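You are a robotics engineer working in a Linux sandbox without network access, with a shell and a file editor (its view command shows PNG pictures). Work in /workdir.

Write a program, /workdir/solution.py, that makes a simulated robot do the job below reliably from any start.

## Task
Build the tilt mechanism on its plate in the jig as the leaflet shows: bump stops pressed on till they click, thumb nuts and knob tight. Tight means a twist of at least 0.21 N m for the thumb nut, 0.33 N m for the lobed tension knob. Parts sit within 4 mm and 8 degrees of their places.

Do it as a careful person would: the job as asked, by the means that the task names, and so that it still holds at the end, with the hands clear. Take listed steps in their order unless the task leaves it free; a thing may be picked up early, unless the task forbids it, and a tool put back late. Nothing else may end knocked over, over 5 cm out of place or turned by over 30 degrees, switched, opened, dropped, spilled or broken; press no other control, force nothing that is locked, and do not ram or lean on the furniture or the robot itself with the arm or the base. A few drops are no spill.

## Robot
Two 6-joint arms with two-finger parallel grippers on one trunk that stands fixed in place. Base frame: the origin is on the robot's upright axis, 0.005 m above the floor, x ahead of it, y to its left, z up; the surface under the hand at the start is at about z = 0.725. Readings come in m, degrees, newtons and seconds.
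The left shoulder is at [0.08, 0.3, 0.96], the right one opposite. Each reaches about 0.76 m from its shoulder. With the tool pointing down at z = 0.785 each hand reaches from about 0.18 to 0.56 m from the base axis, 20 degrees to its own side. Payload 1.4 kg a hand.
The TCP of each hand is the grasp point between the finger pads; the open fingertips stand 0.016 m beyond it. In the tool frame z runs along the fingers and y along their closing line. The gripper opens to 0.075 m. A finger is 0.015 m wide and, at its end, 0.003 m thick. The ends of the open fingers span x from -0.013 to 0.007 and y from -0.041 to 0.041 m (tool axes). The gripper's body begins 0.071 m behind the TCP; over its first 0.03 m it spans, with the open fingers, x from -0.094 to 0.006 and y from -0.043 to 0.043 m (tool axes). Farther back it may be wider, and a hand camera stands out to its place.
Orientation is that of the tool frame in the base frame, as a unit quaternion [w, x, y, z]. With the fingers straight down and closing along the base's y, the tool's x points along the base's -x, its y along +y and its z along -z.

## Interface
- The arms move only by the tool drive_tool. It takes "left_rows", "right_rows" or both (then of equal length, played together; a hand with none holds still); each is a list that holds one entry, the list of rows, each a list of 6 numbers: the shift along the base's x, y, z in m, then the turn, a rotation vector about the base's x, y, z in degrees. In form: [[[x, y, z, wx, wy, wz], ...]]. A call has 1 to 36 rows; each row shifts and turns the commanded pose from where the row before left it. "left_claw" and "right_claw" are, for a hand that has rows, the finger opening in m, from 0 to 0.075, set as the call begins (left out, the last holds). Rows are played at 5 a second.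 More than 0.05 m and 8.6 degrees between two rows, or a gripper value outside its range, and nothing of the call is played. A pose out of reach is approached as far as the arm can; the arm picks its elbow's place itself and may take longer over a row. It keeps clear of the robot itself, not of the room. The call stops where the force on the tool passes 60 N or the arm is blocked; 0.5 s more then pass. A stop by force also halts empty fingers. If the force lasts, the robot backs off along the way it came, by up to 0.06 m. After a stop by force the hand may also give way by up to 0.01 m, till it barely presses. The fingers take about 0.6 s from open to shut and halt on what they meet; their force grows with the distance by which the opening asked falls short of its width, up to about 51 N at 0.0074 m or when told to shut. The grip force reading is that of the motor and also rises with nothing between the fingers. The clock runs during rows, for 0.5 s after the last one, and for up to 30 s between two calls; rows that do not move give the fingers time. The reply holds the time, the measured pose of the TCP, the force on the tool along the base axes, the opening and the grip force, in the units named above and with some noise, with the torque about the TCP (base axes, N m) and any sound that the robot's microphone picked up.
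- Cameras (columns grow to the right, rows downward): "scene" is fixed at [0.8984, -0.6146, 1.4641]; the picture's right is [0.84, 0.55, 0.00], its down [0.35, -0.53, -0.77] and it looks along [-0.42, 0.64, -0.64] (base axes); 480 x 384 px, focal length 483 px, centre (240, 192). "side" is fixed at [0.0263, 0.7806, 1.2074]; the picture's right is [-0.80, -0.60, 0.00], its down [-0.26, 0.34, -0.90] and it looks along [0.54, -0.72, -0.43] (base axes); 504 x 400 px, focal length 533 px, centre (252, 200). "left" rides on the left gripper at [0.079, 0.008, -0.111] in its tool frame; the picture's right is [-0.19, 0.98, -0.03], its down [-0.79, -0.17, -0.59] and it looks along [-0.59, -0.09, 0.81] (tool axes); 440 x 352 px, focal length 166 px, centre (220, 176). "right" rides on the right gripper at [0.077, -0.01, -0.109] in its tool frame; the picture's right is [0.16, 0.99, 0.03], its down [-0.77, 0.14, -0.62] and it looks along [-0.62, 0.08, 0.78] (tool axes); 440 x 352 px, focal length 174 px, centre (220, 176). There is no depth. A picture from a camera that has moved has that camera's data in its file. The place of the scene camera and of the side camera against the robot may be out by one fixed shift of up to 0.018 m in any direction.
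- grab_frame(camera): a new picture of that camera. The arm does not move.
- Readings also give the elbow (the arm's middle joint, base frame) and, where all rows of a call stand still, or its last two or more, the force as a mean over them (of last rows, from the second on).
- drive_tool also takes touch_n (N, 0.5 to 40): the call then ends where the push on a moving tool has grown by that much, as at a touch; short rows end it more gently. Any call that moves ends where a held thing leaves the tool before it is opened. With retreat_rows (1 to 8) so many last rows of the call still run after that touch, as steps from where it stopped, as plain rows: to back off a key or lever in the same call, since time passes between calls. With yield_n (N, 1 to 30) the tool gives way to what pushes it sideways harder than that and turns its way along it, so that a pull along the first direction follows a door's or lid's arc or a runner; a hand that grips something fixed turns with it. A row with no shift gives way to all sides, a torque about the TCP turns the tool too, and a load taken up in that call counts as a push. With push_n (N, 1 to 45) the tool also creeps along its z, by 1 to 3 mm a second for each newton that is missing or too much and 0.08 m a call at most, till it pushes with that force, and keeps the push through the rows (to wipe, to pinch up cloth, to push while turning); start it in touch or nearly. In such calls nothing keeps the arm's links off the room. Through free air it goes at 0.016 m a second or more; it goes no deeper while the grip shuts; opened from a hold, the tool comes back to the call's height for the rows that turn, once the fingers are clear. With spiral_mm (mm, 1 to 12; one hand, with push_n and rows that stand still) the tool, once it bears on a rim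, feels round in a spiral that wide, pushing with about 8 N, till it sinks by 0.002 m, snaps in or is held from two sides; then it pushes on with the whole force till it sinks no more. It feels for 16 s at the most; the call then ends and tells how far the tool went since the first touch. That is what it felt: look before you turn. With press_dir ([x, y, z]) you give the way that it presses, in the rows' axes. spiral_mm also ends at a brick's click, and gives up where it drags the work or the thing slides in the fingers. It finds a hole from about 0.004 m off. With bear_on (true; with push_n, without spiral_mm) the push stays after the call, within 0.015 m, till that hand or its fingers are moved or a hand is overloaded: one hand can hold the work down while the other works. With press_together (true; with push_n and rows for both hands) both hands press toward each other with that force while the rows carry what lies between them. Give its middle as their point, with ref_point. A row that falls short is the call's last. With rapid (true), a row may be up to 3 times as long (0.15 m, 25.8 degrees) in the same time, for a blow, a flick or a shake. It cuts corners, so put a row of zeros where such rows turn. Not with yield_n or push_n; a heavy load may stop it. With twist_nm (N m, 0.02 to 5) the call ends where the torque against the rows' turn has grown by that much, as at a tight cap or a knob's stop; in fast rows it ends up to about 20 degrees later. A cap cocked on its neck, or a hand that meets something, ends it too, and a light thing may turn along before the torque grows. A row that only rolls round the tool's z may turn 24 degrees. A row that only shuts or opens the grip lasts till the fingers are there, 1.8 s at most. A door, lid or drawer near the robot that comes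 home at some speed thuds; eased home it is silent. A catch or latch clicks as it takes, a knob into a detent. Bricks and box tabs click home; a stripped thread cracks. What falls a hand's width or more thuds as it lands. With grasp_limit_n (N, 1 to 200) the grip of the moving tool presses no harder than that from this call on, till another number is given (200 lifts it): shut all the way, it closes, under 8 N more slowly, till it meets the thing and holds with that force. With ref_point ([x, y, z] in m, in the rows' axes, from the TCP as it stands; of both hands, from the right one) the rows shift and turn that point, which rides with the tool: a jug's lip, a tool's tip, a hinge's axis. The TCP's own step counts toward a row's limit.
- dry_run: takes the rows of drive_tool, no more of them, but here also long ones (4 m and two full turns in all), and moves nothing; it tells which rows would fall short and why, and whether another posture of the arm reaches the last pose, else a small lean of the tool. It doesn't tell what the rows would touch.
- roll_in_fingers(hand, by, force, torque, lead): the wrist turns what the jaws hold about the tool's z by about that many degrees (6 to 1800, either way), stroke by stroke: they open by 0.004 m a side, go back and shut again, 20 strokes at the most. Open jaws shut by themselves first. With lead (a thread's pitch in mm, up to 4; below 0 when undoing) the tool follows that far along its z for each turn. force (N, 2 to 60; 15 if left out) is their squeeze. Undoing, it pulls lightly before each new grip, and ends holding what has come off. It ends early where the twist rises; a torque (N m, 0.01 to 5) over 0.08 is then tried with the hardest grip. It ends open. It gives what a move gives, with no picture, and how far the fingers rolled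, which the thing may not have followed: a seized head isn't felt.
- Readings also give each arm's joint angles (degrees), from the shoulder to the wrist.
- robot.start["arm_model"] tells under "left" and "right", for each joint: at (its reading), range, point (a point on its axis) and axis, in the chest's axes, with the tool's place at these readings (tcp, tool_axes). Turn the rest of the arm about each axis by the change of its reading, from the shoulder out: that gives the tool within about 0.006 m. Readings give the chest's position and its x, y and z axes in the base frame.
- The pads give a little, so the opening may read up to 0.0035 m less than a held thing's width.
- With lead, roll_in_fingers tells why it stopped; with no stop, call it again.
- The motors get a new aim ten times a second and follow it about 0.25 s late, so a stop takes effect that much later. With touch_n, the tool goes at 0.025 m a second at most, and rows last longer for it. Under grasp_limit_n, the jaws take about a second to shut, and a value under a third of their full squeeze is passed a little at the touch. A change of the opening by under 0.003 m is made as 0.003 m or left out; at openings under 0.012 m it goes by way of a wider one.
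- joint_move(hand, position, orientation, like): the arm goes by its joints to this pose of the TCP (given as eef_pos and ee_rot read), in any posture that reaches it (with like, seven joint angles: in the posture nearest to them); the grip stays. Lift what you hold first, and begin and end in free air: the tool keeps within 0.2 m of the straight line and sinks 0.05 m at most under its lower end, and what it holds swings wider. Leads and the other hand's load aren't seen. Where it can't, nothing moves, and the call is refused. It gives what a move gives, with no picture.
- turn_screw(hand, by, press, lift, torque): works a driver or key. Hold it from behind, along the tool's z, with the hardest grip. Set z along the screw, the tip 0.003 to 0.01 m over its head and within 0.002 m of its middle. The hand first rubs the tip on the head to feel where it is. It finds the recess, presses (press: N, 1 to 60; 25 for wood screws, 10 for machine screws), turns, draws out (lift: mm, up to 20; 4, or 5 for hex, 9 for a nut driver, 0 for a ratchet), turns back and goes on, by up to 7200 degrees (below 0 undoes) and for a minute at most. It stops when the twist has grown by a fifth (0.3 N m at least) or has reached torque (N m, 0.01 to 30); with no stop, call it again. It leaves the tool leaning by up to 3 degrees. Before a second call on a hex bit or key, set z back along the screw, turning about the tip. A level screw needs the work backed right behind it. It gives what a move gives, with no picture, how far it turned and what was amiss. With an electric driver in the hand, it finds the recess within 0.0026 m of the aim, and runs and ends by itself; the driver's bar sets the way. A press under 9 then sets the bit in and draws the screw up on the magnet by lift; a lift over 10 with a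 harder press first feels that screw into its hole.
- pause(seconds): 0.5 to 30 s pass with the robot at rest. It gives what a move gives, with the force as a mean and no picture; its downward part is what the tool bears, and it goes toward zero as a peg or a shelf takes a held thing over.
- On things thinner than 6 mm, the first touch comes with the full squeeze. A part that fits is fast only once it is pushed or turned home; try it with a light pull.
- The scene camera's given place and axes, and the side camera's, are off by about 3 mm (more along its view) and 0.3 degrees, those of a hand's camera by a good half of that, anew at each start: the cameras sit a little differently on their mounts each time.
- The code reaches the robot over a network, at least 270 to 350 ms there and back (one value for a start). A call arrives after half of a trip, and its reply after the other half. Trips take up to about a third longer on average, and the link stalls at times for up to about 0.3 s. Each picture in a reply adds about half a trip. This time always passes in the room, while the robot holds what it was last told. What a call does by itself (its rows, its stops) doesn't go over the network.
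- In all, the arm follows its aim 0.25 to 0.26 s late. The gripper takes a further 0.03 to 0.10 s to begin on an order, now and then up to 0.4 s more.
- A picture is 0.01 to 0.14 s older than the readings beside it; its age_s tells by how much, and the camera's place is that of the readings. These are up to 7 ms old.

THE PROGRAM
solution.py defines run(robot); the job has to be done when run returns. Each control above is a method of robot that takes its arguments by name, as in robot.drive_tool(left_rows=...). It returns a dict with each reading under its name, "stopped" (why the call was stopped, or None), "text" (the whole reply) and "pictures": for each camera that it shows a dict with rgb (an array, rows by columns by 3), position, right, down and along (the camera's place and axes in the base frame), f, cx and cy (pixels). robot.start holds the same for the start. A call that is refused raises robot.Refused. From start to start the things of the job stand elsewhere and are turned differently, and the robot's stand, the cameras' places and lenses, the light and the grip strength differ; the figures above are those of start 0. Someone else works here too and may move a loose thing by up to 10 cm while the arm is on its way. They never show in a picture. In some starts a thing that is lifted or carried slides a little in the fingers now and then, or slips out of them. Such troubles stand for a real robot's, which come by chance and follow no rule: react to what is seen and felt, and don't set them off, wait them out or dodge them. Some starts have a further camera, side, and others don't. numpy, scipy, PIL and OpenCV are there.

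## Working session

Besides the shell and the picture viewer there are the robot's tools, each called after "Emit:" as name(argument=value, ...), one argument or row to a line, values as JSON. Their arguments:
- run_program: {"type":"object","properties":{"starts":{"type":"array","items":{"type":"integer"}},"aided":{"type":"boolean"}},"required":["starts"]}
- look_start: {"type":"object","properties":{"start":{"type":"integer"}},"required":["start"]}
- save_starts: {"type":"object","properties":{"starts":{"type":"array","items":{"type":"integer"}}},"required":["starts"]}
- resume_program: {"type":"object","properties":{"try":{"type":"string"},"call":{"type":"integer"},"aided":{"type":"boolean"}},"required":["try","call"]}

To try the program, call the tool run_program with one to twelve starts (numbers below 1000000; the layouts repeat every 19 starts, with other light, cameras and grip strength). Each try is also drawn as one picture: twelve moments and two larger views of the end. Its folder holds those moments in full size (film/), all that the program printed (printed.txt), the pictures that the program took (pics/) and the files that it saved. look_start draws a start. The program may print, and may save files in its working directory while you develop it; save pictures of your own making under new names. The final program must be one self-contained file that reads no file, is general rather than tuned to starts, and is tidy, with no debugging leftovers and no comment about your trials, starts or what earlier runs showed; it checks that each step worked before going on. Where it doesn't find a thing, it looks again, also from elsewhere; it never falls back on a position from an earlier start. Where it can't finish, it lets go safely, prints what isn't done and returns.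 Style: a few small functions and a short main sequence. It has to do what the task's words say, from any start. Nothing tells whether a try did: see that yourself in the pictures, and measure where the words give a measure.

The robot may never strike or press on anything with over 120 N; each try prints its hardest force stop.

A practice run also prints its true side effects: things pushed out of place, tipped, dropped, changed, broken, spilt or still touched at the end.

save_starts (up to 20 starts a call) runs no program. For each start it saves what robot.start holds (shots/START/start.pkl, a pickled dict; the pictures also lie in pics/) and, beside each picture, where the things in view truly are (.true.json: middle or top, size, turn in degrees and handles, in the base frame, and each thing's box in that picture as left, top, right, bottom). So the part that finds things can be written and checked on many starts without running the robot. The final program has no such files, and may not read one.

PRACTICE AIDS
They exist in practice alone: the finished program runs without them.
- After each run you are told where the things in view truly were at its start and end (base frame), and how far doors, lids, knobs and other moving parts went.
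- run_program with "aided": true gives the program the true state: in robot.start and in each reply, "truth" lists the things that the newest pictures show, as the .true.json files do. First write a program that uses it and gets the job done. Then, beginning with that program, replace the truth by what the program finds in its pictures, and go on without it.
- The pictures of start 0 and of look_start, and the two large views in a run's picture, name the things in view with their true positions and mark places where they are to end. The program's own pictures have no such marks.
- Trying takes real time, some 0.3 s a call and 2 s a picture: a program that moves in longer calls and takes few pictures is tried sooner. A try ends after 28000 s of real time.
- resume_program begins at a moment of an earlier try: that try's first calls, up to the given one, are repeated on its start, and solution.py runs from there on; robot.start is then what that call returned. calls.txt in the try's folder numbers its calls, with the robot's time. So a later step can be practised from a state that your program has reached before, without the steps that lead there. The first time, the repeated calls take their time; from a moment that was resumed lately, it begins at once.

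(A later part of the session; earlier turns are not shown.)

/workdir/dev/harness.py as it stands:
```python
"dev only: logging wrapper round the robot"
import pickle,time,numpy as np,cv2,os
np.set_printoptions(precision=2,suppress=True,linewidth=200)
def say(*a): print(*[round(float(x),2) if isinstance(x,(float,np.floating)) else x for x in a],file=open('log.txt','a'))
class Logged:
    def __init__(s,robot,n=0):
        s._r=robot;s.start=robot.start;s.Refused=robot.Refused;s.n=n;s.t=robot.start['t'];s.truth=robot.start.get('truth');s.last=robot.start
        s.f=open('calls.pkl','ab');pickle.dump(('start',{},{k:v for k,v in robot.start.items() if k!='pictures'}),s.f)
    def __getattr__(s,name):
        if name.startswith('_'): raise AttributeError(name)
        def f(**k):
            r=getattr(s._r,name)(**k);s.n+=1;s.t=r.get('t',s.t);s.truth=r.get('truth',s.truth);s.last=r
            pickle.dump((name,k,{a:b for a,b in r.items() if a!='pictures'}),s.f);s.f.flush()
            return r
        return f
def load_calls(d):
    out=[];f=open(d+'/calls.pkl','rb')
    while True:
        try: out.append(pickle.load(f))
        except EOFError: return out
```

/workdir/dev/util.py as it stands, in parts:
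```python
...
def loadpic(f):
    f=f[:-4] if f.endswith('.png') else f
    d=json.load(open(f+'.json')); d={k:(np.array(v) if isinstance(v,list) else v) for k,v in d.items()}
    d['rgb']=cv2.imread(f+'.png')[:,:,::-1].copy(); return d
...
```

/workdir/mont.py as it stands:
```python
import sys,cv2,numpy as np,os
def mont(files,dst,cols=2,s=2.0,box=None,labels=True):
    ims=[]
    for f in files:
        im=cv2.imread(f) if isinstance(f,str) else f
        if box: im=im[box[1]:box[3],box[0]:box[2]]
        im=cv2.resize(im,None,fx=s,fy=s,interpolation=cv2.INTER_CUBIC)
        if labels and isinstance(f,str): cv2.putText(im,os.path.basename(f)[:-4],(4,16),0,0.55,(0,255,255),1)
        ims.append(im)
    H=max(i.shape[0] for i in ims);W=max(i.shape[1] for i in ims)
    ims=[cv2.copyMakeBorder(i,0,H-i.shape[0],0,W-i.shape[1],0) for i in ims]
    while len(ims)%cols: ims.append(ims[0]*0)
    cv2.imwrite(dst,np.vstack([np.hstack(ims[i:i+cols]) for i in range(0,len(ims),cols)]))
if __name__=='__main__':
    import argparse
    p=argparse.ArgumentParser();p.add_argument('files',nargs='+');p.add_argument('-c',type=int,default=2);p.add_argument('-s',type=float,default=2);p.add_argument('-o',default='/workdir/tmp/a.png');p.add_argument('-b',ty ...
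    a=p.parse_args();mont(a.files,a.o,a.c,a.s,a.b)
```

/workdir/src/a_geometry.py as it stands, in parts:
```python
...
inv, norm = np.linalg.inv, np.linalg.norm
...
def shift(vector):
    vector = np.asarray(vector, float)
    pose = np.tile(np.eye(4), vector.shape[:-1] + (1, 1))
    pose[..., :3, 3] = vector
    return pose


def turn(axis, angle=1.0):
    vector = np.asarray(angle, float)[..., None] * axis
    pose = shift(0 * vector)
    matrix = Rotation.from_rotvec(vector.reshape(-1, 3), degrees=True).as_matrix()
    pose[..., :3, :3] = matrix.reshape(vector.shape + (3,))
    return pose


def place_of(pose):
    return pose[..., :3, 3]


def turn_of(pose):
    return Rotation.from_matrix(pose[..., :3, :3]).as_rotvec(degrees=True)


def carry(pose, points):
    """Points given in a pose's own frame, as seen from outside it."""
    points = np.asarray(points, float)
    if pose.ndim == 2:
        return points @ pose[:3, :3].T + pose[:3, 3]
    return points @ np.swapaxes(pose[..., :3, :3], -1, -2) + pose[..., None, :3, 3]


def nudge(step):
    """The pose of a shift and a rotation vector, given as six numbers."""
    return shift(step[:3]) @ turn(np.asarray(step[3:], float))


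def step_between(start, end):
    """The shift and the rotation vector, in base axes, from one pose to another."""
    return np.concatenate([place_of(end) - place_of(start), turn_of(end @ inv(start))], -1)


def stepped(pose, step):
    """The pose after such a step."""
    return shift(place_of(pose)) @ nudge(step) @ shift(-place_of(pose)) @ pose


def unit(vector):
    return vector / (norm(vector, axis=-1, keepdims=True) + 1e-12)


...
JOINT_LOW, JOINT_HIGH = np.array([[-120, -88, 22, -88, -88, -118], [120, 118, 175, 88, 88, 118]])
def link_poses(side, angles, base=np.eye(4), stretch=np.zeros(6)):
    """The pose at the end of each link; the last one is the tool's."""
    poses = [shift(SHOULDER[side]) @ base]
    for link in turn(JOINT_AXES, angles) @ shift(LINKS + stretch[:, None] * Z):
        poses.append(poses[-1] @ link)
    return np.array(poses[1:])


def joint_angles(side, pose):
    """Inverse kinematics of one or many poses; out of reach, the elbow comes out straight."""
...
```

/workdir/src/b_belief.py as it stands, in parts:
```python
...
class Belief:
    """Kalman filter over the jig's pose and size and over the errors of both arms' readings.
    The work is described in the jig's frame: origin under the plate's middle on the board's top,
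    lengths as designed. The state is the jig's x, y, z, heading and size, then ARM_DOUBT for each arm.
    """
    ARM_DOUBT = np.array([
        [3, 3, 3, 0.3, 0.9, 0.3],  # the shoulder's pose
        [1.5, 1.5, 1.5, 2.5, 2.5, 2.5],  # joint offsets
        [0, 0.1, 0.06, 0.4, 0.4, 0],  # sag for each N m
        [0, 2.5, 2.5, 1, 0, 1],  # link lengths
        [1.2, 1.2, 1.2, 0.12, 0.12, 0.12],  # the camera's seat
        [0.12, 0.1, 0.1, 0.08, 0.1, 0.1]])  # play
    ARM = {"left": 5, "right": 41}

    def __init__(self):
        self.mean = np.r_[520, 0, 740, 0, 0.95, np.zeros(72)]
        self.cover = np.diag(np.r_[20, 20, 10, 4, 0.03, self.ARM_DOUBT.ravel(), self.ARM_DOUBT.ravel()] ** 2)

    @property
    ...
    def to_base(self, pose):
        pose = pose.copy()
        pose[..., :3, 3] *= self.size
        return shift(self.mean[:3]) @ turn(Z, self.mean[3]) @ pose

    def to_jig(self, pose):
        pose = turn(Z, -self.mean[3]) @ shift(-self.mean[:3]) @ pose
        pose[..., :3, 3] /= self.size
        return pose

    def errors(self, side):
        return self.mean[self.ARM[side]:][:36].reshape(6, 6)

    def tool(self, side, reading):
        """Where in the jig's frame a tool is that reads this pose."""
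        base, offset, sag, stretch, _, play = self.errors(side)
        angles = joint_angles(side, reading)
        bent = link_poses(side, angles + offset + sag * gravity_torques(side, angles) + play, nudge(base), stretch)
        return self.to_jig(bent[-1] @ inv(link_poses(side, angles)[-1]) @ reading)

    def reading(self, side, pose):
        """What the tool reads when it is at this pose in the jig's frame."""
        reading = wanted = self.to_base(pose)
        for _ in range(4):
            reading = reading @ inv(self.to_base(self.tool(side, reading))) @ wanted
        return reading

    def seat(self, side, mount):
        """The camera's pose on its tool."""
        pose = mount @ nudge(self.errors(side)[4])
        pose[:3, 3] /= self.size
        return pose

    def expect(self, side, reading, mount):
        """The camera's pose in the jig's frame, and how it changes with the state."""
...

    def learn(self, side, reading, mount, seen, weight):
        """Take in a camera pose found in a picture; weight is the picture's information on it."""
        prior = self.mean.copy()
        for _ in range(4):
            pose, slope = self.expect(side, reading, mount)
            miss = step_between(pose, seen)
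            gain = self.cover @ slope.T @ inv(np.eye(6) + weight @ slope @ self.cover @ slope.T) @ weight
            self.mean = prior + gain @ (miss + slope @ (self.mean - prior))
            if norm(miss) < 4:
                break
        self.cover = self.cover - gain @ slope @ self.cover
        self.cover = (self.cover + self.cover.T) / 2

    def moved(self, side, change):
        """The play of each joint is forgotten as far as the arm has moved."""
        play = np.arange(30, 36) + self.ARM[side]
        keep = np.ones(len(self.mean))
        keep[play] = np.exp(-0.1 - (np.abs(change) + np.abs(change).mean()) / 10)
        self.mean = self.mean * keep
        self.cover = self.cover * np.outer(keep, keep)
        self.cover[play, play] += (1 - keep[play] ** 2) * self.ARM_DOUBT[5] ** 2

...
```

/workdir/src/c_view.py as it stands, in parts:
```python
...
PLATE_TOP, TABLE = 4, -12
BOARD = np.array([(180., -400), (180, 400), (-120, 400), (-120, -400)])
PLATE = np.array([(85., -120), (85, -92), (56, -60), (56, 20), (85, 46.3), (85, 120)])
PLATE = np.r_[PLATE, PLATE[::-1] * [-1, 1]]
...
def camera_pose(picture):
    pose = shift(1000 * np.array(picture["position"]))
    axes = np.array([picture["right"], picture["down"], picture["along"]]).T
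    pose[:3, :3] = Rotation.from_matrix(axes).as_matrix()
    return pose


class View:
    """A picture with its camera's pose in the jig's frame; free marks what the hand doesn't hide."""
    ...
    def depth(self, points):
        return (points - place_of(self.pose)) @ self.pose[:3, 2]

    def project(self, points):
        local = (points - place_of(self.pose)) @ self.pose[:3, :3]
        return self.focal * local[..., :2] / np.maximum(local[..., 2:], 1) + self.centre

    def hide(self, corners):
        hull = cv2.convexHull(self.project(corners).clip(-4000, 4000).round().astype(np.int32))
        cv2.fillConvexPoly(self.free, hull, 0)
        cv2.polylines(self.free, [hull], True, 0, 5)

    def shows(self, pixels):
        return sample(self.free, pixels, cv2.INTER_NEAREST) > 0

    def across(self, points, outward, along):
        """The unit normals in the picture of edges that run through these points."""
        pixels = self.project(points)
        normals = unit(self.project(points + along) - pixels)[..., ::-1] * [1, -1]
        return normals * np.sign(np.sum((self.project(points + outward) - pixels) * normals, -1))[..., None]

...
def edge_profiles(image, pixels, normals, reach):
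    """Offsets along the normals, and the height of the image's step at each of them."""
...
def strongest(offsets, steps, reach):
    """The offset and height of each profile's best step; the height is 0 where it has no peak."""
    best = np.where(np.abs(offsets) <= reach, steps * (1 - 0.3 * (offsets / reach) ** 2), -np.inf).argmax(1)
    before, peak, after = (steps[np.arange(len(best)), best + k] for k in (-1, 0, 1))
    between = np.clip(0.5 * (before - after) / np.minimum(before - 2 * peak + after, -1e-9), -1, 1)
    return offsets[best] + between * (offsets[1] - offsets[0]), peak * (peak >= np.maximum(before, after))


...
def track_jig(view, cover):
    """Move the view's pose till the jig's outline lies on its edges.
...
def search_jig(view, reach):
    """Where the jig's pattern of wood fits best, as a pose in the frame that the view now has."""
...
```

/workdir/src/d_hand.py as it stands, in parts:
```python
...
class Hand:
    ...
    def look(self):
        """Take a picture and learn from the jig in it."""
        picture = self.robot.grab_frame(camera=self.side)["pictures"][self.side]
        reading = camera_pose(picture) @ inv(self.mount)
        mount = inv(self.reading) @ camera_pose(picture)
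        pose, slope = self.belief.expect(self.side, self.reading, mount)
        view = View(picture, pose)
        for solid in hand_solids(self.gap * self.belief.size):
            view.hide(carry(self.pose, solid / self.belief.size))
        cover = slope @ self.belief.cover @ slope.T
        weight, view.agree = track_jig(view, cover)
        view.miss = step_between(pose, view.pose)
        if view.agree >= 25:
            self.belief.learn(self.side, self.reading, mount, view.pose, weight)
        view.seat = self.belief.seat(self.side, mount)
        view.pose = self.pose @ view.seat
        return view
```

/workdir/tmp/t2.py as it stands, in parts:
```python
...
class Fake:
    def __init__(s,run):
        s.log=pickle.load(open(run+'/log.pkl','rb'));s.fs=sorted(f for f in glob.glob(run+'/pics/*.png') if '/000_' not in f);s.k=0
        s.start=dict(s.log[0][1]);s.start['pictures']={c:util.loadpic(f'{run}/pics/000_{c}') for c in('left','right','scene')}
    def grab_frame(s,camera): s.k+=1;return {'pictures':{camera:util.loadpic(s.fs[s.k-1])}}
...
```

```bash
cd /workdir && for d in runs/009_*; do echo $d; grep -v calib $d/log.txt | cut -c1-220; done
```

```text
runs/009_start1
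lean 0 slack 37.26 35.6
 tcp/lag 28.6/1.0 23.7/0.8 19.0/0.8 16.1/2.7 15.7/7.3 15.4/11.9
 tip-,tip+,cam,wedge,mid [ -0.72  -0.52 126.73  65.64  39.6 ] [-3.  -0.6 16.4] None
lean -25 slack 11.43 11.43
 tcp/lag 32.7/0.9 27.4/0.3 22.6/0.2 18.2/0.5 18.0/5.3 17.5/9.7
 tip-,tip+,cam,wedge,mid [  0.63   6.06 151.42  18.68  19.51] [-3.7  9.5 17.3] None
lean -35 slack 16.79 16.79
 tcp/lag 27.7/0.3 22.9/0.2 18.0/0.0 16.4/3.2 16.0/7.9 15.4/12.2
 tip-,tip+,cam,wedge,mid [ -0.81   6.56 150.8   -4.8    7.63] [-2.9  8.2 12.6] None
runs/009_start2
lean 0 slack 38.02 35.64
 tcp/lag 30.0/0.5 24.8/0.2 20.2/0.7 15.2/0.7 13.6/4.1 13.1/8.6
 tip-,tip+,cam,wedge,mid [ -2.9   -2.86 123.42  64.74  37.95] [-2.2 -1.2 11.1] None
lean -45 slack 20.77 20.64
 tcp/lag 44.6/0.9 40.0/1.3 34.1/0.3 30.8/2.0 26.9/3.1 27.8/9.0
 tip-,tip+,cam,wedge,mid [ 12.29  20.89 161.07  -7.69  12.92] [-4.8  1.4 20.1] None
lean -60 slack 21.66 24.74
 tcp/lag 69.2/-0.2 64.4/0.1 60.1/0.7 55.2/0.8 54.4/5.0 56.4/12.0
 tip-,tip+,cam,wedge,mid [ 43.64  54.27 177.41  -8.06  28.13] [-3.8  4.1 14.2] None
runs/009_start5
lean 0 slack 37.17 35.58
 tcp/lag 26.9/-2.1 22.1/-1.9 17.0/-2.0 13.3/-0.6 12.8/3.9 12.5/8.6
 tip-,tip+,cam,wedge,mid [ -3.5   -3.47 122.73  64.25  37.4 ] [-3.  -1.1 14.3] None
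lean 52 slack 54.76 54.76
 tcp/lag 30.5/3.4 23.5/1.5 19.1/2.0 14.6/2.5 14.2/7.1 13.5/11.4
 tip-,tip+,cam,wedge,mid [  8.35  -1.1   19.17 124.28  64.33] [-4.3  8.5 11.1] None
lean 62 slack 47.56 36.43
 tcp/lag 43.8/-0.9 39.2/-0.5 33.9/-0.8 32.1/2.4 31.7/6.9 31.2/11.4
 tip-,tip+,cam,wedge,mid [ 28.87  18.28  13.27 143.81  82.58] [-3.5  7.1 16.1] None
runs/009_start6
lean 0 slack 37.54 35.58
 tcp/lag 30.5/1.5 26.6/2.5 21.1/1.9 16.9/2.6 15.6/6.3 15.4/11.0
 tip-,tip+,cam,wedge,mid [ -0.65  -0.6  125.65  67.03  40.22] [-3.7 -1.1 13. ] None
lean 72 slack 27.73 17.15
 tcp/lag 73.6/0.8 69.0/1.2 63.7/0.8 59.7/1.7 58.4/5.4 58.2/10.1
 tip-,tip+,cam,wedge,mid [ 59.    47.57  16.41 169.25 108.64] [-3.4  5.1 12.7] None
lean 35 slack 42.13 38.57
 tcp/lag 29.3/0.2 23.7/-0.5 18.4/-1.0 16.0/1.6 15.3/5.8 15.1/10.7
 tip-,tip+,cam,wedge,mid [  5.31  -1.53  60.47 114.74  61.22] [-3.8  6.7 14.3] None
```

```bash
cd /workdir
git init -q . 2>/dev/null; printf 'runs/\nshots/\ntmp/\nstart0/\n__pycache__/\n' > .gitignore; git add -A . >/dev/null 2>&1; git -c user.name=a -c user.email=a@b commit -qm start; 
cat > src/d_shape.py <<'E'
from c_view import *
# ---------------------------------------------------------------- shapes, and fitting them to pictures

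def circle(diameter, x=0, y=0, count=24):
    return carry(turn(Z, np.arange(count) * 360 / count), [diameter / 2 * X])[:, 0, :2] + [x, y]


def rectangle(xs, ys):
    return np.array([(xs[0], ys[0]), (xs[1], ys[0]), (xs[1], ys[1]), (xs[0], ys[1])], float)


def prism(outline, low, high, top=None):
    """A solid as its lower and upper ring of corners, counter-clockwise."""
    rings = [outline, outline if top is None else top]
    return np.array([np.c_[ring, np.full(len(ring), z)] for ring, z in zip(rings, (low, high))])


def drum(diameter, low, high, x=0, y=0):
    return prism(circle(diameter, x, y), low, high)


def block(xs, ys, zs):
    return prism(rectangle(xs, ys), *zs)


def rod(diameter, start, end):
    return carry(turn(Y, 90), drum(diameter, start, end))


def edges_of(solid, hole):
    """Rows of a point on an edge, its direction, the normals of the two faces there, and the length it stands for."""
    low, high = solid
    up = unit(np.cross(low, np.roll(low, -1, 0)).sum(0)) + 0 * low
    side = unit(np.cross(np.roll(low, -1, 0) - low, high - low))
    runs = [(low, np.roll(low, -1, 0), -up if hole else side, -up), (high, np.roll(high, -1, 0), up if hole else side, up)]
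    rows = []
    for run in runs + ([] if hole else [(low, high, side, np.roll(side, 1, 0))]):
        for start, end, first, second in zip(*run):
            length = norm(end - start)
            count = int(length / min(2.5 + length / 40, 6)) + 1
            rows += [np.r_[start + (k + 0.5) / count * (end - start), unit(end - start), first, second, length / count]
                     for k in range(count)]
    return rows


class Shape:
    """Solids and the holes through them."""

    def __init__(self, solids, holes=()):
        self.solids, self.corners = solids, np.concatenate([solid.reshape(-1, 3) for solid in solids])
        rows = np.array(sum([edges_of(s, False) for s in solids] + [edges_of(h, True) for h in holes], []))
        self.points, self.along, self.first, self.second, self.length = np.split(rows, [3, 6, 9, 12], axis=1)
        bend = np.sum(self.first * self.second, 1)
        self.sharp = (bend < 0.75) | (bend > 0.9999)

    def edges(self, pose, view):
        """The edge points that face a view: places, normals in the picture, lengths in pixels, and which are outline."""
        sight = carry(inv(pose), place_of(view.pose)) - self.points
        first, second = np.sum(sight * self.first, 1) > 0, np.sum(sight * self.second, 1) > 0
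        keep = (first != second) | (first & self.sharp)
        points, along = carry(pose, self.points[keep]), self.along[keep] @ pose[:3, :3].T
        outward = (self.first + self.second)[keep] @ pose[:3, :3].T
        length = norm(view.project(points + along) - view.project(points), axis=1) * self.length[keep, 0]
        return points, view.across(points, outward, along), length, (first != second)[keep]


def find_edges(shape, pose, view, reach):
    """The shape's edge points with the pixels found for them, their normals and weights."""
    points, normals, length, outline = shape.edges(pose, view)
    pixels = view.project(points)
    keep = view.shows(pixels) & (view.depth(points) > 30)
    points, normals, pixels, weights = points[keep], normals[keep], pixels[keep], (np.minimum(length, 3) / 3)[keep]
    if not keep.any():
        return points, pixels, normals, weights, weights
    offsets, steps = edge_profiles(view.rgb, pixels, normals, reach)
    offsets, heights = strongest(offsets, norm(steps, axis=-1), reach)
    return points, pixels + normals * offsets[:, None], normals, weights, heights ** 2 / (heights ** 2 + 25 ** 2)


def fit_shape(shape, pose, views, cover, reaches=(3, 2, 1.5, 1.5), expected=None):
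    """Move a shape onto its edges in the views; cover tells how far it may be from where it is expected.

    Returns the pose, the pictures' information on it and the share of edges that were found.
    """
    expected = pose if expected is None else expected
    for reach in reaches:
        found = [(view, *find_edges(shape, pose, view, reach)) for view in views]
        start, spread = pose, max(reach / 4, 0.4)
        for _ in range(3):
            weight, pull, agree, total = np.zeros((6, 6)), inv(cover) @ step_between(expected, pose), 0, 1e-9
            for view, points, pixels, normals, share, clear in found:
                points = carry(pose @ inv(start), points)
                miss = np.sum((view.project(points) - pixels) * normals, 1)
                slopes = view.slopes(points, normals)
                slopes = np.c_[slopes, np.radians(np.cross(points - place_of(pose), slopes))]
                trust = share * clear / (spread ** 2 + miss ** 2)
                weight += slopes.T @ (slopes * trust[:, None])
                pull += slopes.T @ (trust * miss)
                agree, total = agree + np.sum(share * clear * (np.abs(miss) < 0.8)), total + share.sum()
            pose = stepped(pose, -np.linalg.solve(weight + inv(cover), pull))
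    return pose, weight, agree / total
E
cat > tmp/f1.py <<'E'
import sys,pickle,glob;sys.path[:0]=['/workdir/src','/workdir/dev','/workdir']
from d_shape import *
from mont import mont
import util
np.set_printoptions(precision=2,suppress=True,linewidth=200)
def toolview(st,side,p=None):
    w,x,y,z=st[side+'_ee_rot'];T=shift(1e3*np.array(st[side+'_eef_pos']));T[:3,:3]=Rotation.from_quat([x,y,z,w]).as_matrix()
    p=p or st['pictures'][side];return View(p,inv(T)@camera_pose(p))
if __name__=='__main__':
  ims=[]
  for i in (0,1,2,3):
    st=pickle.load(open(f'shots/{i}/start.pkl','rb'))
    for side in('left','right'):
        v=toolview(st,side);K=5
        im=cv2.resize(np.uint8((v.rgb[...,::-1]/255)**.7*255),None,fx=K,fy=K,interpolation=cv2.INTER_CUBIC)
        for sg in(1,-1):
          for L in ([(6,37.5,-20),(6,37.5,16),(-6,37.5,16),(-45,37.5,-25)],[(6,37.5,16),(6,40.5,16),(6,37.5+12,-20)]):
            px=(v.project(np.array(L)*[1,sg,1])+.5)*K-.5
            for q in px: cv2.circle(im,tuple(q.round().astype(int)),2,(0,255,0),-1)
        c=(v.project(np.array([0,0,0.]))*K).astype(int);ims.append(im[c[1]-130:c[1]+220,c[0]-400:c[0]+400])
  mont(ims,'tmp/a.png',2,1)
E
python tmp/f1.py
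```

```text
bash: git: command not found
```

View /workdir/tmp/a.png

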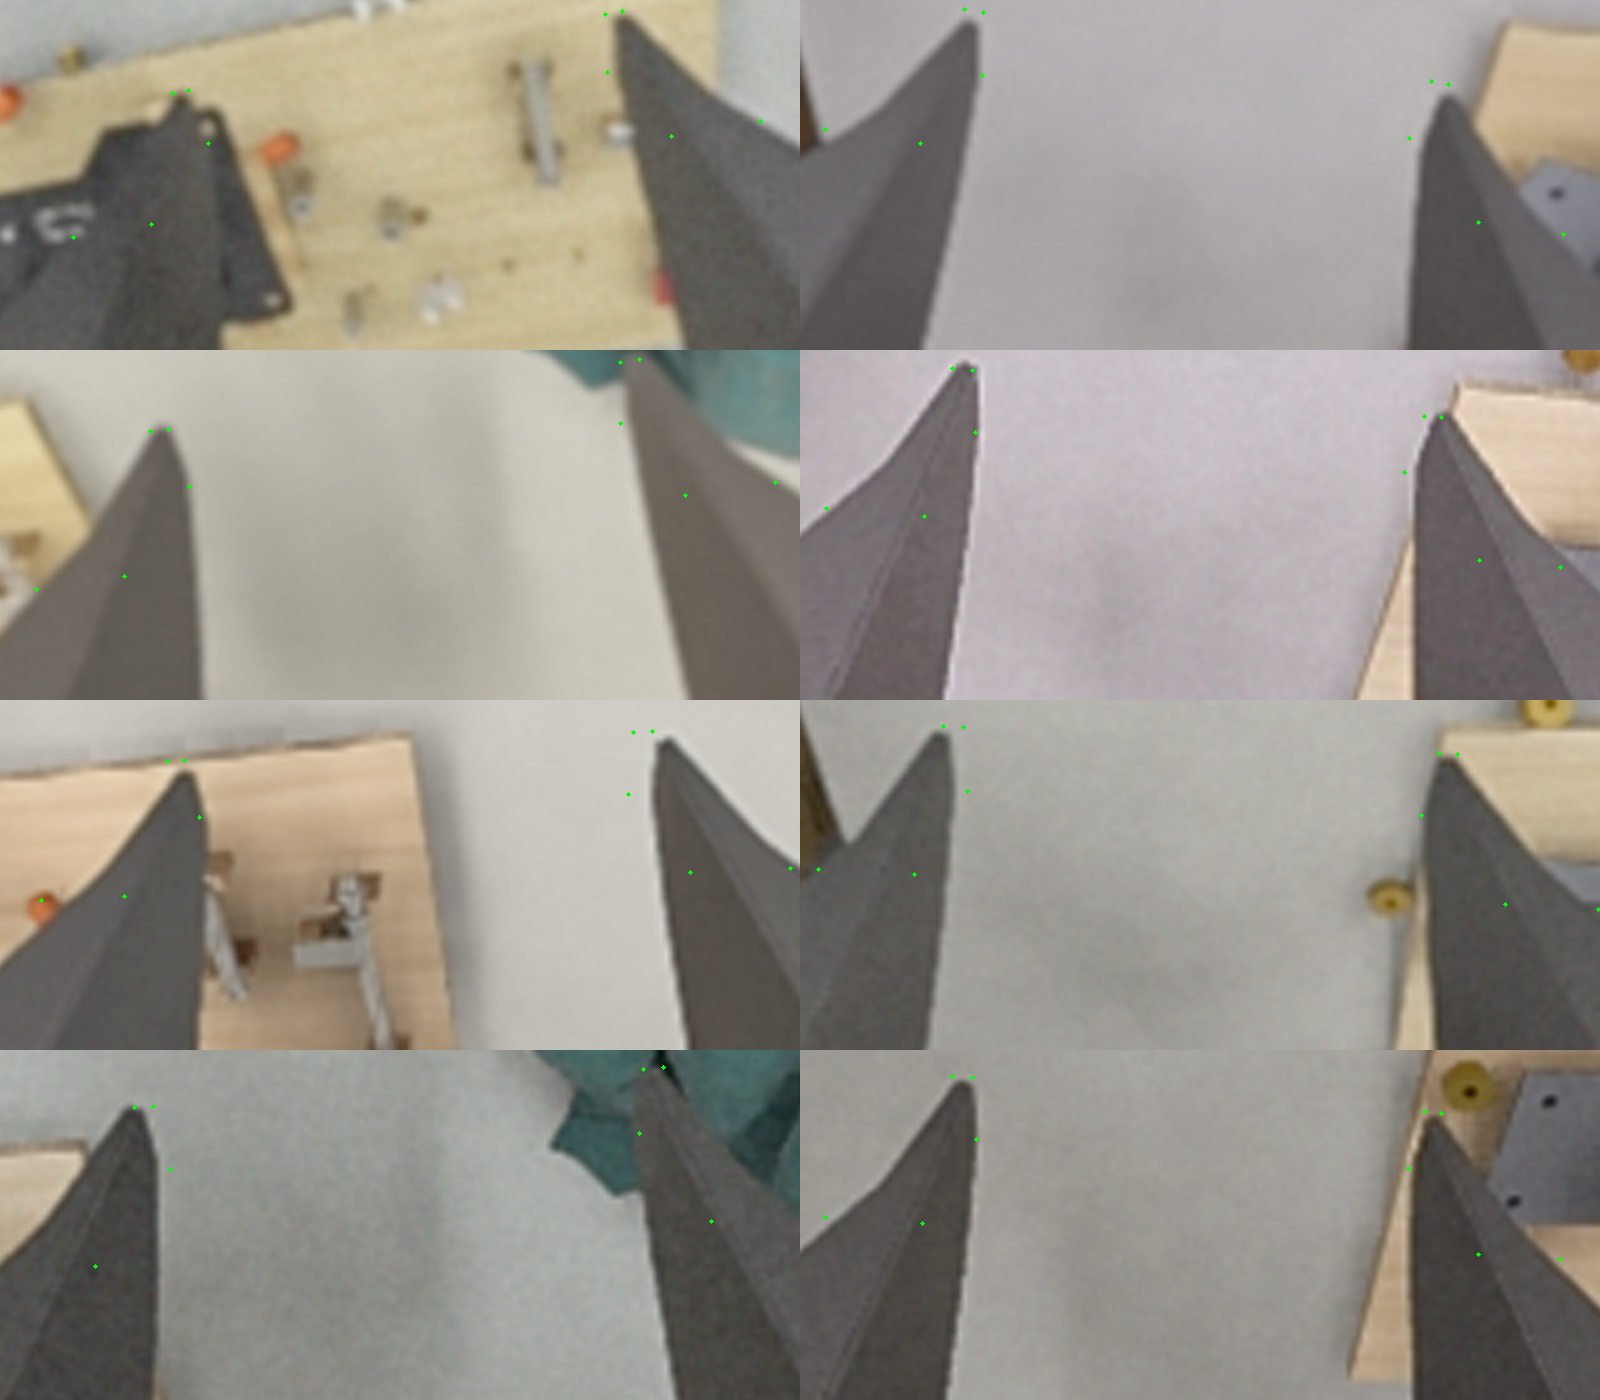

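```bash
cd /workdir && cat > tmp/f2.py <<'E'
import sys;sys.path[:0]=['/workdir/tmp']
from f1 import *
from scipy.optimize import least_squares
V=[]
for i in range(19):
    st=pickle.load(open(f'shots/{i}/start.pkl','rb'))
    for side in('left','right'): V.append(toolview(st,side))
def shape(p,gap=75):
    xa,xb,zt,t0,t1,dy=p
    inner=np.array([(6,0,zt),(xa,0,zt),(xb,0,-25),(6,0,-25)]);outer=inner+np.array([t0,t0,t1,t1])[:,None]*Y
    f=np.array([inner,outer])[:,::-1]+(gap/2+dy)*Y
    s=Shape([f,(f*[1,-1,1])[::-1]]);s.sharp[:]=False
    k=s.points[:,2]>-20
    for n in('points','along','first','second','length','sharp'): setattr(s,n,getattr(s,n)[k])
    return s
p=np.array([-6,-45,16,3,12,0.]);C=np.diag([3,3,3,.01,.01,.01])**2
for it in range(5):
    S=shape(p);R=[fit_shape(S,np.eye(4),[v],C,(6,4,3,2,1.5)) for v in V];P=np.array([place_of(r[0]) for r in R]);ok=np.array([r[2] for r in R])>.5
    print(p,'agree',np.median([r[2] for r in R]),ok.sum(),'mean',P[ok].mean(0),'sd',P[ok].std(0))
    obs=[]
    for v,r,o in zip(V,R,ok):
        if not o: continue
        pts,px,n,sh,cl=find_edges(S,r[0],v,2);loc=carry(inv(r[0]),pts);idx=np.array([norm(S.points-q,axis=1).argmin() for q in loc]);obs.append((v,idx,px,n,np.sqrt(sh*cl),place_of(r[0])))
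    J=[]
    for k in range(6):
        q=p.copy();q[k]+=1e-4;J.append((shape(q).points-S.points)/1e-4)
    J=np.array(J)
    def res(x):
        pts=S.points+np.tensordot(x[:6],J,1);t=x[6:].reshape(-1,3)
        return np.concatenate([np.sum((v.project(pts[idx]+tt)-px)*n,1)*w for (v,idx,px,n,w,_),tt in zip(obs,t)]+[.02*t.ravel(),20*t.mean(0),.05*x[:6]])
    x=least_squares(res,np.r_[np.zeros(6),np.array([o[-1] for o in obs]).ravel()],loss='soft_l1',f_scale=.3).x;p=p+x[:6];print(' rms',np.median(np.abs(res(x))))
print(np.c_[P,[r[2] for r in R],[np.sqrt(np.diag(inv(r[1][:3,:3]+np.eye(3)/9))) for r in R]][:16])
E
OMP_NUM_THREADS=1 python tmp/f2.py
```

```text
[ -6. -45.  16.   3.  12.   0.] agree 0.4585663474489986 14 mean [-0.2  -0.02 -3.27] sd [1.34 1.08 1.57]
 rms 0.12317378180261314
[ -6.56 -33.16  14.35   2.08  11.08   0.15] agree 0.7377727131782538 38 mean [ 0.13 -0.05  0.21] sd [1.55 1.21 1.64]
 rms 0.1198810525297212
[ -6.62 -35.48  14.99   2.37  10.38   0.37] agree 0.7628712926169066 38 mean [-0.03 -0.04 -0.02] sd [1.55 1.22 1.65]
 rms 0.11577469987788515
[ -6.66 -35.55  14.99   2.41  10.28   0.38] agree 0.7418484295724539 37 mean [-0.07 -0.02  0.05] sd [1.55 1.23 1.63]
 rms 0.11775318844211194
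[ -6.72 -35.58  15.03   2.37  10.27   0.37] agree 0.7560120050752164 38 mean [ 0.04 -0.04 -0.12] sd [1.55 1.22 1.66]
 rms 0.12224284942359795
[[ 0.45  0.57 -0.97  0.51  0.19  0.08  0.39]
 [ 0.15  0.51 -2.94  0.77  0.12  0.06  0.26]
 [ 0.62  0.8   0.68  0.7   0.14  0.06  0.3 ]
 [ 1.26  1.08  0.78  0.9   0.12  0.06  0.28]
 [ 0.08  2.79 -2.18  0.85  0.11  0.06  0.27]
 [ 0.84 -1.   -1.74  0.81  0.12  0.06  0.3 ]
 [ 0.4  -1.26  0.7   0.67  0.13  0.06  0.3 ]
 [-1.08  0.27  1.19  0.8   0.13  0.06  0.3 ]
 [ 3.71  1.83 -1.99  0.64  0.17  0.08  0.33]
 [-1.98 -0.31  2.91  0.83  0.15  0.06  0.31]
 [ 1.87 -0.64 -2.59  0.54  0.19  0.07  0.35]
 [-2.23  1.87 -0.93  0.77  0.13  0.06  0.3 ]
 [-1.36  0.16  0.46  0.65  0.16  0.07  0.35]
 [-0.33  1.37  0.34  0.84  0.11  0.05  0.24]
 [ 1.86 -1.45  1.37  0.75  0.13  0.06  0.27]
 [ 1.    1.49 -2.78  0.65  0.12  0.06  0.28]]
```

```bash
cd /workdir && rm -f .gitignore && mkdir -p old && mv src/d_hand.py old/ && python - <<'E'
import re
s=open('src/b_belief.py').read()
old=s[s.index("    def learn("):s.index("    def moved(")]
new='''    def gain(self, slope, weight):
        return self.cover @ slope.T @ inv(np.eye(len(slope)) + weight @ slope @ self.cover @ slope.T) @ weight

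    def narrow(self, gain, slope):
        self.cover = self.cover - gain @ slope @ self.cover
        self.cover = (self.cover + self.cover.T) / 2

    def learn(self, side, reading, mount, seen, weight):
        """Take in a camera pose found in a picture; weight is the picture's information on it."""
        prior = self.mean.copy()
        for _ in range(4):
            pose, slope = self.expect(side, reading, mount)
            miss, gain = step_between(pose, seen), self.gain(slope, weight)
            self.mean = prior + gain @ (miss + slope @ (self.mean - prior))
            if norm(miss) < 4:
                break
        self.narrow(gain, slope)

    def learn_seat(self, side, mount, miss, weight):
        """Take in how far from their place the fingers show in the hand's own picture."""
        slope = np.zeros((3, len(self.mean)))
        slope[:, self.ARM[side] + 24:][:, :3] = -mount[:3, :3]
        gain = self.gain(slope, weight)
        self.mean = self.mean + gain @ miss
        self.narrow(gain, slope)

'''
s=s.replace(old,new).replace("[1.2, 1.2, 1.2, 0.12, 0.12, 0.12]","[1.5, 1.5, 2.2, 0.17, 0.17, 0.17]")
s=s.replace('''        pose = mount @ nudge(self.errors(side)[4])
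        pose[:3, 3] /= self.size
        return pose
''','''        return scaled(mount @ nudge(self.errors(side)[4]), 1 / self.size)
''').replace('''        pose = pose.copy()
        pose[..., :3, 3] *= self.size
        return shift(self.mean[:3]) @ turn(Z, self.mean[3]) @ pose
''','''        return shift(self.mean[:3]) @ turn(Z, self.mean[3]) @ scaled(pose, self.size)
''').replace('''        pose = turn(Z, -self.mean[3]) @ shift(-self.mean[:3]) @ pose
        pose[..., :3, 3] /= self.size
        return pose
''','''        return scaled(turn(Z, -self.mean[3]) @ shift(-self.mean[:3]) @ pose, 1 / self.size)
''')
open('src/b_belief.py','w').write(s)
s=open('src/a_geometry.py').read()
s=s.replace('''def carry(''','''def scaled(pose, factor):
    """The same pose in another unit of length."""
    return shift((factor - 1) * place_of(pose)) @ pose


def carry(''',1)
open('src/a_geometry.py','w').write(s)
s=open('src/c_view.py').read()
s=s.replace("cv2.polylines(self.free, [hull], True, 0, 5)","cv2.polylines(self.free, [hull], True, 0, 3)")
open('src/c_view.py','w').write(s)
E
cat > src/e_parts.py <<'E'
from d_shape import *
# ---------------------------------------------------------------- the jig and the parts

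STUDS = [(28, 88), (-28, 88), (28, -80), (-28, -80)]
LONG_STUD = (0, -32)
FIXTURES = [
    prism(BOARD, TABLE, 0), prism(PLATE, 0, PLATE_TOP), drum(8, 0, 99, *LONG_STUD), drum(6, 0, 15, 0, 32),
    *[drum(6, 0, 47, *stud) for stud in STUDS],
    *[drum(6, 0, 14, x, -32) for x in (-30, 30)],
    *[block((x - 10, x + 10), (-12, 20), (0, 10)) for x in (-30, 30)],
    *[block((x - 2, x + 2), (46, 66), (0, 28)) for x in (-30, 70)],
    *[block((-50, 50), (y - 7, y + 7), (0, 6)) for y in (-127, 127)],
    *[block((x - 7, x + 7), (y - 12, y + 12), (0, 6)) for x in (-92, 92) for y in (-104, 90)],
    *[drum(6, 0, 12, 75, y) for y in (175, 220, 265, 310)],
    *[drum(16, 0, 12, x, y) for x, y in ((20, 215), (92, -170), (92, -235), (95, -310))],
    *[block((x - 3, x + 3), (y - 11, y + 11), (0, 24)) for x, y in ((-68, 296), (-11, 296), (-50, 365), (60, 365))],
    *[block((-45, 45), (y - 15, y + 15), (0, 12)) for y in (-205, -335)]]

SPINS = turn(Z, np.arange(0, 360, 10.))
HALF_TURNS = turn(Z, np.array([0, 180.]))


class Kind:
    """A kind of part, standing upright on its origin.

    Each grip is a closing line (None: any line across z), the point for the pads' middle and the width there.
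    Its twins are the poses in which it looks and works the same.
    """

    def __init__(self, name, count, shape, grips, twins=SPINS, reversible=False):
        self.name, self.count, self.shape, self.grips = name, count, shape, grips
        self.middle = (shape.corners.min(0) + shape.corners.max(0)) / 2
        self.twins = np.r_[twins, twins @ shift(2 * self.middle) @ turn(X, 180)] if reversible else twins


def round_kind(name, count, width, height, bore, grip_height, reversible=True):
    shape = Shape([drum(width, 0, height)], [drum(bore, 0, height if reversible else 1)])
    return Kind(name, count, shape, [(None, grip_height * Z, width), (Z, height / 2 * Z, height)], SPINS, reversible)


STOP = round_kind("bump stop", 2, 16, 21, 6.5, 12, reversible=False)
SMALL_SPRING = round_kind("small spring", 1, 13, 15, 8, 11)
SLEEVE = round_kind("spacer sleeve", 4, 14, 30, 7.5, 18)
NUT = round_kind("thumb nut", 4, 22, 13, 6, 9)
TENSION_SPRING = round_kind("tension spring", 1, 23, 40, 14, 24)
DISC = round_kind("thrust disc", 1, 32, 8, 9.5, 6)
KNOB = round_kind("tension knob", 1, 46, 22, 8, 12, reversible=False)
SADDLE = np.array([(-12, 0), (12, 0), (12, 22), (5.3, 22), (5.3, 11), (-5.3, 11), (-5.3, 22), (-12, 22)], float)
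BUSH = Kind("saddle bush", 2, Shape([carry(turn(Z, 90) @ turn(X, 90), prism(SADDLE, -6, 6))]),
            [(Y, 15 * Z, 24), (X, 15 * Z, 12), (Z, 11 * Z, 22)], HALF_TURNS)
PIN = Kind("pivot pin", 1, Shape([rod(10, -38.5, 38.5), rod(14, -42.5, -38.5), rod(14, 38.5, 42.5)]),
           [(Y, 1 * Z, 10)], HALF_TURNS)
LEVER = Kind("height lever rod", 1,
             Shape([rod(8, -45, 110), rod(13, -39, -35), rod(13, -24.5, -20.5), block((-7, 7), (-34, -4), (-1.5, 1.5)),
                    block((110, 142), (-11, 11), (-4, 4))]), [(Y, np.array([40, 0, 1.]), 8)], SPINS[:1])
COVER = Kind("mechanism cover", 1,
             Shape([block((-42.5, 42.5), (-100, 100), (0, 4)), drum(40, 4, 30, 0, 23)],
                   [drum(7.5, 0, 4, x, y - 4) for x, y in STUDS] + [drum(9.5, 0, 4, 0, -36), drum(30, 4, 30, 0, 23)]),
             [(None, np.array([0, 23, 17.]), 40)], SPINS[:1])
KINDS = [STOP, BUSH, PIN, SMALL_SPRING, LEVER, SLEEVE, COVER, NUT, TENSION_SPRING, DISC, KNOB]


class Part:
    def __init__(self, kind, pose):
        self.kind, self.pose, self.fitted = kind, pose, False

    @property
    def middle(self):
        return carry(self.pose, self.kind.middle)

    @property
    def solids(self):
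        return [carry(self.pose, solid) for solid in self.kind.shape.solids]


class Ground:
    """A map of the heights of the table, the jig and these parts, with a cell for each square mm."""
    CORNER = np.array([-450, -650])

    def __init__(self, parts=()):
        self.maps = {0: np.full((950, 1300), TABLE, np.float32)}
        for solid in sorted(FIXTURES + sum([part.solids for part in parts], []), key=lambda s: s[..., 2].max()):
            rings = (solid[..., :2] - self.CORNER)[..., ::-1].round().astype(np.int32)
            upright = np.abs(rings[0] - rings[1]).max() < 2
            cv2.fillPoly(self.maps[0], [rings[0] if upright else cv2.convexHull(rings.reshape(-1, 2))], solid[..., 2].max())

    def height(self, points, margin=0):
        """The greatest height within the margin round each point."""
        if margin not in self.maps:
            self.maps[margin] = cv2.dilate(self.maps[0], cv2.getStructuringElement(cv2.MORPH_ELLIPSE, (2 * margin + 1,) * 2))
        cells = (points[..., :2] - self.CORNER + 0.5).astype(int).clip(0, [949, 1299])
        return self.maps[margin][cells[..., 0], cells[..., 1]]

    def headroom(self, poses, points, margin):
        """How far each pose could sink before one of its points comes down on something."""
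        points = carry(poses, points)
        return (points[..., 2] - self.height(points, margin)).min(-1)
E
cat > src/f_hand.py <<'E'
from e_parts import *
# ---------------------------------------------------------------- the hands

def finger_solids(outline, gap):
    """A piece of both fingers, from its corners' x and z in the tool's frame and the thickness there."""
    x, z, thickness = np.array(outline, float).T
    finger = np.array([np.c_[x, 0 * x + gap / 2, z], np.c_[x, thickness + gap / 2, z]])
    return [finger, (finger * [1, -1, 1])[::-1]]


def fingers_shown(gap):
    """The fingers' ends as the hand's camera sees them, then their roots."""
    return (finger_solids([(6, -25, 10.3), (-35.6, -25, 10.3), (-6.7, 15, 2.4), (6, 15, 2.4)], gap + 0.7)
            + finger_solids([(6, -70, 32), (-100, -70, 26), (-100, -52, 26), (-40, -22, 10), (6, -22, 10)], gap))


def skin(solid, pitch):
    """Points all over a solid with four corners to a ring."""
    counts = [int(norm(np.diff(solid.reshape(2, 4, 3)[:, [0, 1, 3, 2]].reshape(2, 2, 2, 3), axis=k), axis=-1).max() / pitch) + 2
              for k in range(3)]
    shares = np.stack(np.meshgrid(*[np.linspace(0, 1, count) for count in counts]), -1).reshape(-1, 3)
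    a, b, c = shares[((shares == 0) | (shares == 1)).any(1)].T
    return np.einsum("in,jn,ijk->nk", [1 - a, a], [(1 - b) * (1 - c), (1 - b) * c, b * c, b * (1 - c)], solid)


def hand_points(gap, mount):
    """Points on the fingertips, and on the rest of the gripper and its camera, in the tool's frame."""
    tips = finger_solids([(6, -8, 7.5), (-29, -8, 7.5), (-6.5, 16, 3), (6, 16, 3)], gap)
    rest = (finger_solids([(6, -25, 11), (-45, -25, 11), (-29, -8, 7.5), (6, -8, 7.5)], gap)
            + finger_solids([(6, -62, 24), (-70, -44, 16), (-45, -25, 11), (6, -25, 11)], gap)
            + finger_solids([(-60, -66, 16), (-97, -66, 16), (-97, -54, 16), (-70, -44, 16)], gap)
            + [block((-94, 6), (-44, 44), (-76, -70)), block((0, 75), (-9, 9), (-113, -106)),
               carry(mount, block((-12, 12), (-12, 12), (-12, 12)))])
    return np.concatenate([skin(s, 4) for s in tips]), np.concatenate([skin(s, 8) for s in rest])


class Hand:
    """One arm with its gripper and camera; it takes and gives poses in the jig's frame."""

    def __init__(self, robot, belief, side):
        self.robot, self.belief, self.side = robot, belief, side
        self.reading = None
        self.take(robot.start)
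        self.aim = self.reading
        self.mount = inv(self.reading) @ camera_pose(robot.start["pictures"][side])
        self.part, self.hold, self.outlines = None, None, {}

    def take(self, reply):
        before, self.reply = self.reading, reply
        w, x, y, z = self.read("ee_rot")
        self.reading = shift(1000 * self.read("eef_pos"))
        self.reading[:3, :3] = Rotation.from_quat([x, y, z, w]).as_matrix()
        if before is not None:
            self.belief.moved(self.side, joint_angles(self.side, self.reading) - joint_angles(self.side, before))

    def read(self, name):
        return np.array(self.reply[f"{self.side}_{name}"])

    @property
    def pose(self):
        return self.belief.tool(self.side, self.reading)

    @property
    def gap(self):
        return 1000 * self.read("gripper_width") / self.belief.size

    def angles(self, poses):
        """The joint angles that reach these poses, near enough for planning."""
        return joint_angles(self.side, self.belief.to_base(poses)) - self.belief.errors(self.side)[1]

    def slack(self, poses):
        """How many degrees the joint that is nearest its limit has left."""
        angles = self.angles(poses)
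        return np.minimum(angles - JOINT_LOW, JOINT_HIGH - angles).min(-1)

    def points(self, gap):
        gap = round(gap * self.belief.size)
        if gap not in self.outlines:
            self.outlines[gap] = hand_points(gap, self.mount)
        return [points / self.belief.size for points in self.outlines[gap]]

    def path(self, start, goal, speed):
        """Readings along a straight line, easing in and out, with the joints turning evenly."""
        first, last = joint_angles(self.side, np.array([start, goal]))
        swing = norm(turn_of(goal @ inv(start)))
        count = int(max(6.5 * norm(place_of(goal - start)) / speed, swing / 5.5, np.abs(last - first).max() / 8)) + 1
        shares = np.arange(1, count + 1) / count
        shares -= 0.04 * np.sin(2 * np.pi * shares)
        path = np.array([link_poses(self.side, first + t * (last - first))[-1] for t in shares])
        path[:, :3, 3] = place_of(start) + shares[:, None] * place_of(goal - start)
        return list(path)

    def follow(self, path, gap=None, **options):
        """Command these readings row by row, going on from the last aim; tells why it stopped, if it did."""
        if gap is not None:
            options[f"{self.side}_claw"] = float(np.clip(gap * self.belief.size / 1000, 0, 0.075))
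        path = np.array([self.aim] + path)
        rows = step_between(path[:-1], path[1:]) * [1e-3, 1e-3, 1e-3, 1, 1, 1]
        for first in range(0, len(rows), 36):
            options[f"{self.side}_rows"] = [rows[first:first + 36].tolist()]
            self.take(self.robot.drive_tool(**options))
            if self.reply["stopped"]:
                break
        self.aim = self.reading if self.reply["stopped"] else path[-1]
        return self.reply["stopped"]

    def bear(self, *poses, speed=230, rest=0, **options):
        """Aim at these poses one after the other; the soft arm presses on what holds it back."""
        path = [self.aim]
        for pose in poses:
            path += self.path(path[-1], self.belief.reading(self.side, pose), speed)
        return self.follow(path[1:] + path[-1:] * rest, **options)

    def move(self, *poses, **options):
        """Go through free air, making up for how far the arm now trails its aim."""
        self.aim = self.reading
        return self.bear(*poses, **options)

    def find_fingers(self, picture, mount):
        shape = Shape(fingers_shown(self.gap * self.belief.size)[:2])
        shape.sharp[:], shape.length[shape.points[:, 2] < -20] = False, 0
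        view = View(picture, scaled(self.belief.seat(self.side, mount), self.belief.size))
        pose, weight, agree = fit_shape(shape, np.eye(4), [view], np.diag([3, 3, 3, .01, .01, .01]) ** 2, (6, 4, 3, 2, 1.5))
        if agree > 0.6:
            self.belief.learn_seat(self.side, mount, place_of(pose), weight[:3, :3] / 4)

    def look(self, fingers=False):
        """Take a picture and learn from the jig in it, and from the open fingers if told to."""
        picture = self.robot.grab_frame(camera=self.side)["pictures"][self.side]
        mount = inv(self.reading) @ camera_pose(picture)
        if fingers:
            self.find_fingers(picture, mount)
        pose, slope = self.belief.expect(self.side, self.reading, mount)
        view = View(picture, pose)
        for solid in fingers_shown(self.gap * self.belief.size):
            view.hide(carry(self.pose, solid.reshape(-1, 3) / self.belief.size))
        weight, view.agree = track_jig(view, slope @ self.belief.cover @ slope.T)
        view.miss = step_between(pose, view.pose)
        if view.agree >= 25:
            self.belief.learn(self.side, self.reading, mount, view.pose, weight)
        view.tool = self.pose
        view.pose = view.tool @ self.belief.seat(self.side, mount)
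        return view
E
cat > dev/replay.py <<'E'
"replay a logged run (calls.pkl + pics) through fresh Hand/Belief objects"
import sys,glob,pickle;sys.path[:0]=['/workdir/src','/workdir/dev','/workdir']
from f_hand import *
from harness import load_calls
import util
class Fake:
    def __init__(s,run):
        s.run=run;s.log=load_calls(run);s.n=0
        s.start=dict(s.log[0][2]);s.start['pictures']={c:util.loadpic(f'{run}/pics/000_{c}') for c in('left','right','scene')}
    def grab_frame(s,camera): return {'pictures':{camera:util.loadpic(f'{s.run}/pics/{s.n:03d}_{camera}')}}
def replay(run,fingers=lambda h:h.gap*h.belief.size>70):
    r=Fake(run);b=Belief();H={h:Hand(r,b,h) for h in('left','right')};p=r.start['pictures']['scene']
    J=b.to_base(search_jig(View(p,b.to_jig(camera_pose(p))),200));b.mean[:4]=np.r_[place_of(J),turn_of(J)[2]]
    for n,(name,k,rep) in enumerate(r.log[1:],1):
        r.n=n
        if name=='grab_frame':
            c=k['camera'];yield n,name,k,H,(H[c].look(fingers(H[c])) if c in H else None)
        else:
            for h in H.values():
                if h.side+'_eef_pos' in rep and (h.side+'_rows' in k or k.get('hand')==h.side): h.take(rep)
            yield n,name,k,H,None
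E
cat > tmp/t3.py <<'E'
import sys;sys.path[:0]=['/workdir/dev']
from replay import *
np.set_printoptions(precision=2,suppress=True,linewidth=200)
for i in (1,2,5,6):
    for n,name,k,H,v in replay(f'runs/009_start{i}'):
        L=H['left'];b=L.belief
        if name=='grab_frame' and k['camera']=='scene':
            tip=carry(L.pose,np.array([[-6,10,16],[6,10,16],[79,8,-110],[-100,10,-52]])/b.size)[:,2];print(i,(tip-TABLE)*b.size,b.errors('left')[4],L.read('force'))
print([len(p) for p in L.points(30)])
E
OMP_NUM_THREADS=1 python tmp/t3.py
```

```text
Traceback (most recent call last):
  File "/workdir/tmp/t3.py", line 5, in <module>
    for n,name,k,H,v in replay(f'runs/009_start{i}'):
                        ~~~~~~^^^^^^^^^^^^^^^^^^^^^^
  File "/workdir/dev/replay.py", line 17, in replay
    c=k['camera'];yield n,name,k,H,(H[c].look(fingers(H[c])) if c in H else None)
                                    ~~~~~~~~~^^^^^^^^^^^^^^^
  File "/workdir/src/f_hand.py", line 129, in look
    picture = self.robot.grab_frame(camera=self.side)["pictures"][self.side]
              ~~~~~~~~~~~~~~~~~~~~~^^^^^^^^^^^^^^^^^^
  File "/workdir/dev/replay.py", line 10, in grab_frame
    def grab_frame(s,camera): return {'pictures':{camera:util.loadpic(f'{s.run}/pics/{s.n:03d}_{camera}')}}
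                                                         ~~~~~~~~~~~~^^^^^^^^^^^^^^^^^^^^^^^^^^^^^^^^^^^^
  File "/workdir/dev/util.py", line 5, in loadpic
    d=json.load(open(f+'.json')); d={k:(np.array(v) if isinstance(v,list) else v) for k,v in d.items()}
                ~~~~^^^^^^^^^^^
FileNotFoundError: [Errno 2] No such file or directory: 'runs/009_start1/pics/005_left.json'
```

```bash
cd /workdir && ls runs/009_start1/pics | grep png | head -20 | tr '\n' ' '; head -12 runs/009_start1/calls.txt | cut -c1-150
```

```text
000_left.png 000_right.png 000_scene.png 000_side.png 003_left.png 006_left.png 009_left.png 011_left.png 014_left.png 016_left.png 019_left.png 022_left.png 035_scene.png 040_left.png 051_scene.png 055_left.png 068_scene.png 1 1.6 s drive_tool
2 4.7 s drive_tool
3 5.0 s grab_frame
4 7.2 s drive_tool
5 7.6 s grab_frame
6 10.9 s drive_tool
7 11.2 s grab_frame
8 13.7 s drive_tool
9 14.0 s grab_frame
10 17.5 s drive_tool
11 17.8 s grab_frame
12 21.2 s drive_tool
```

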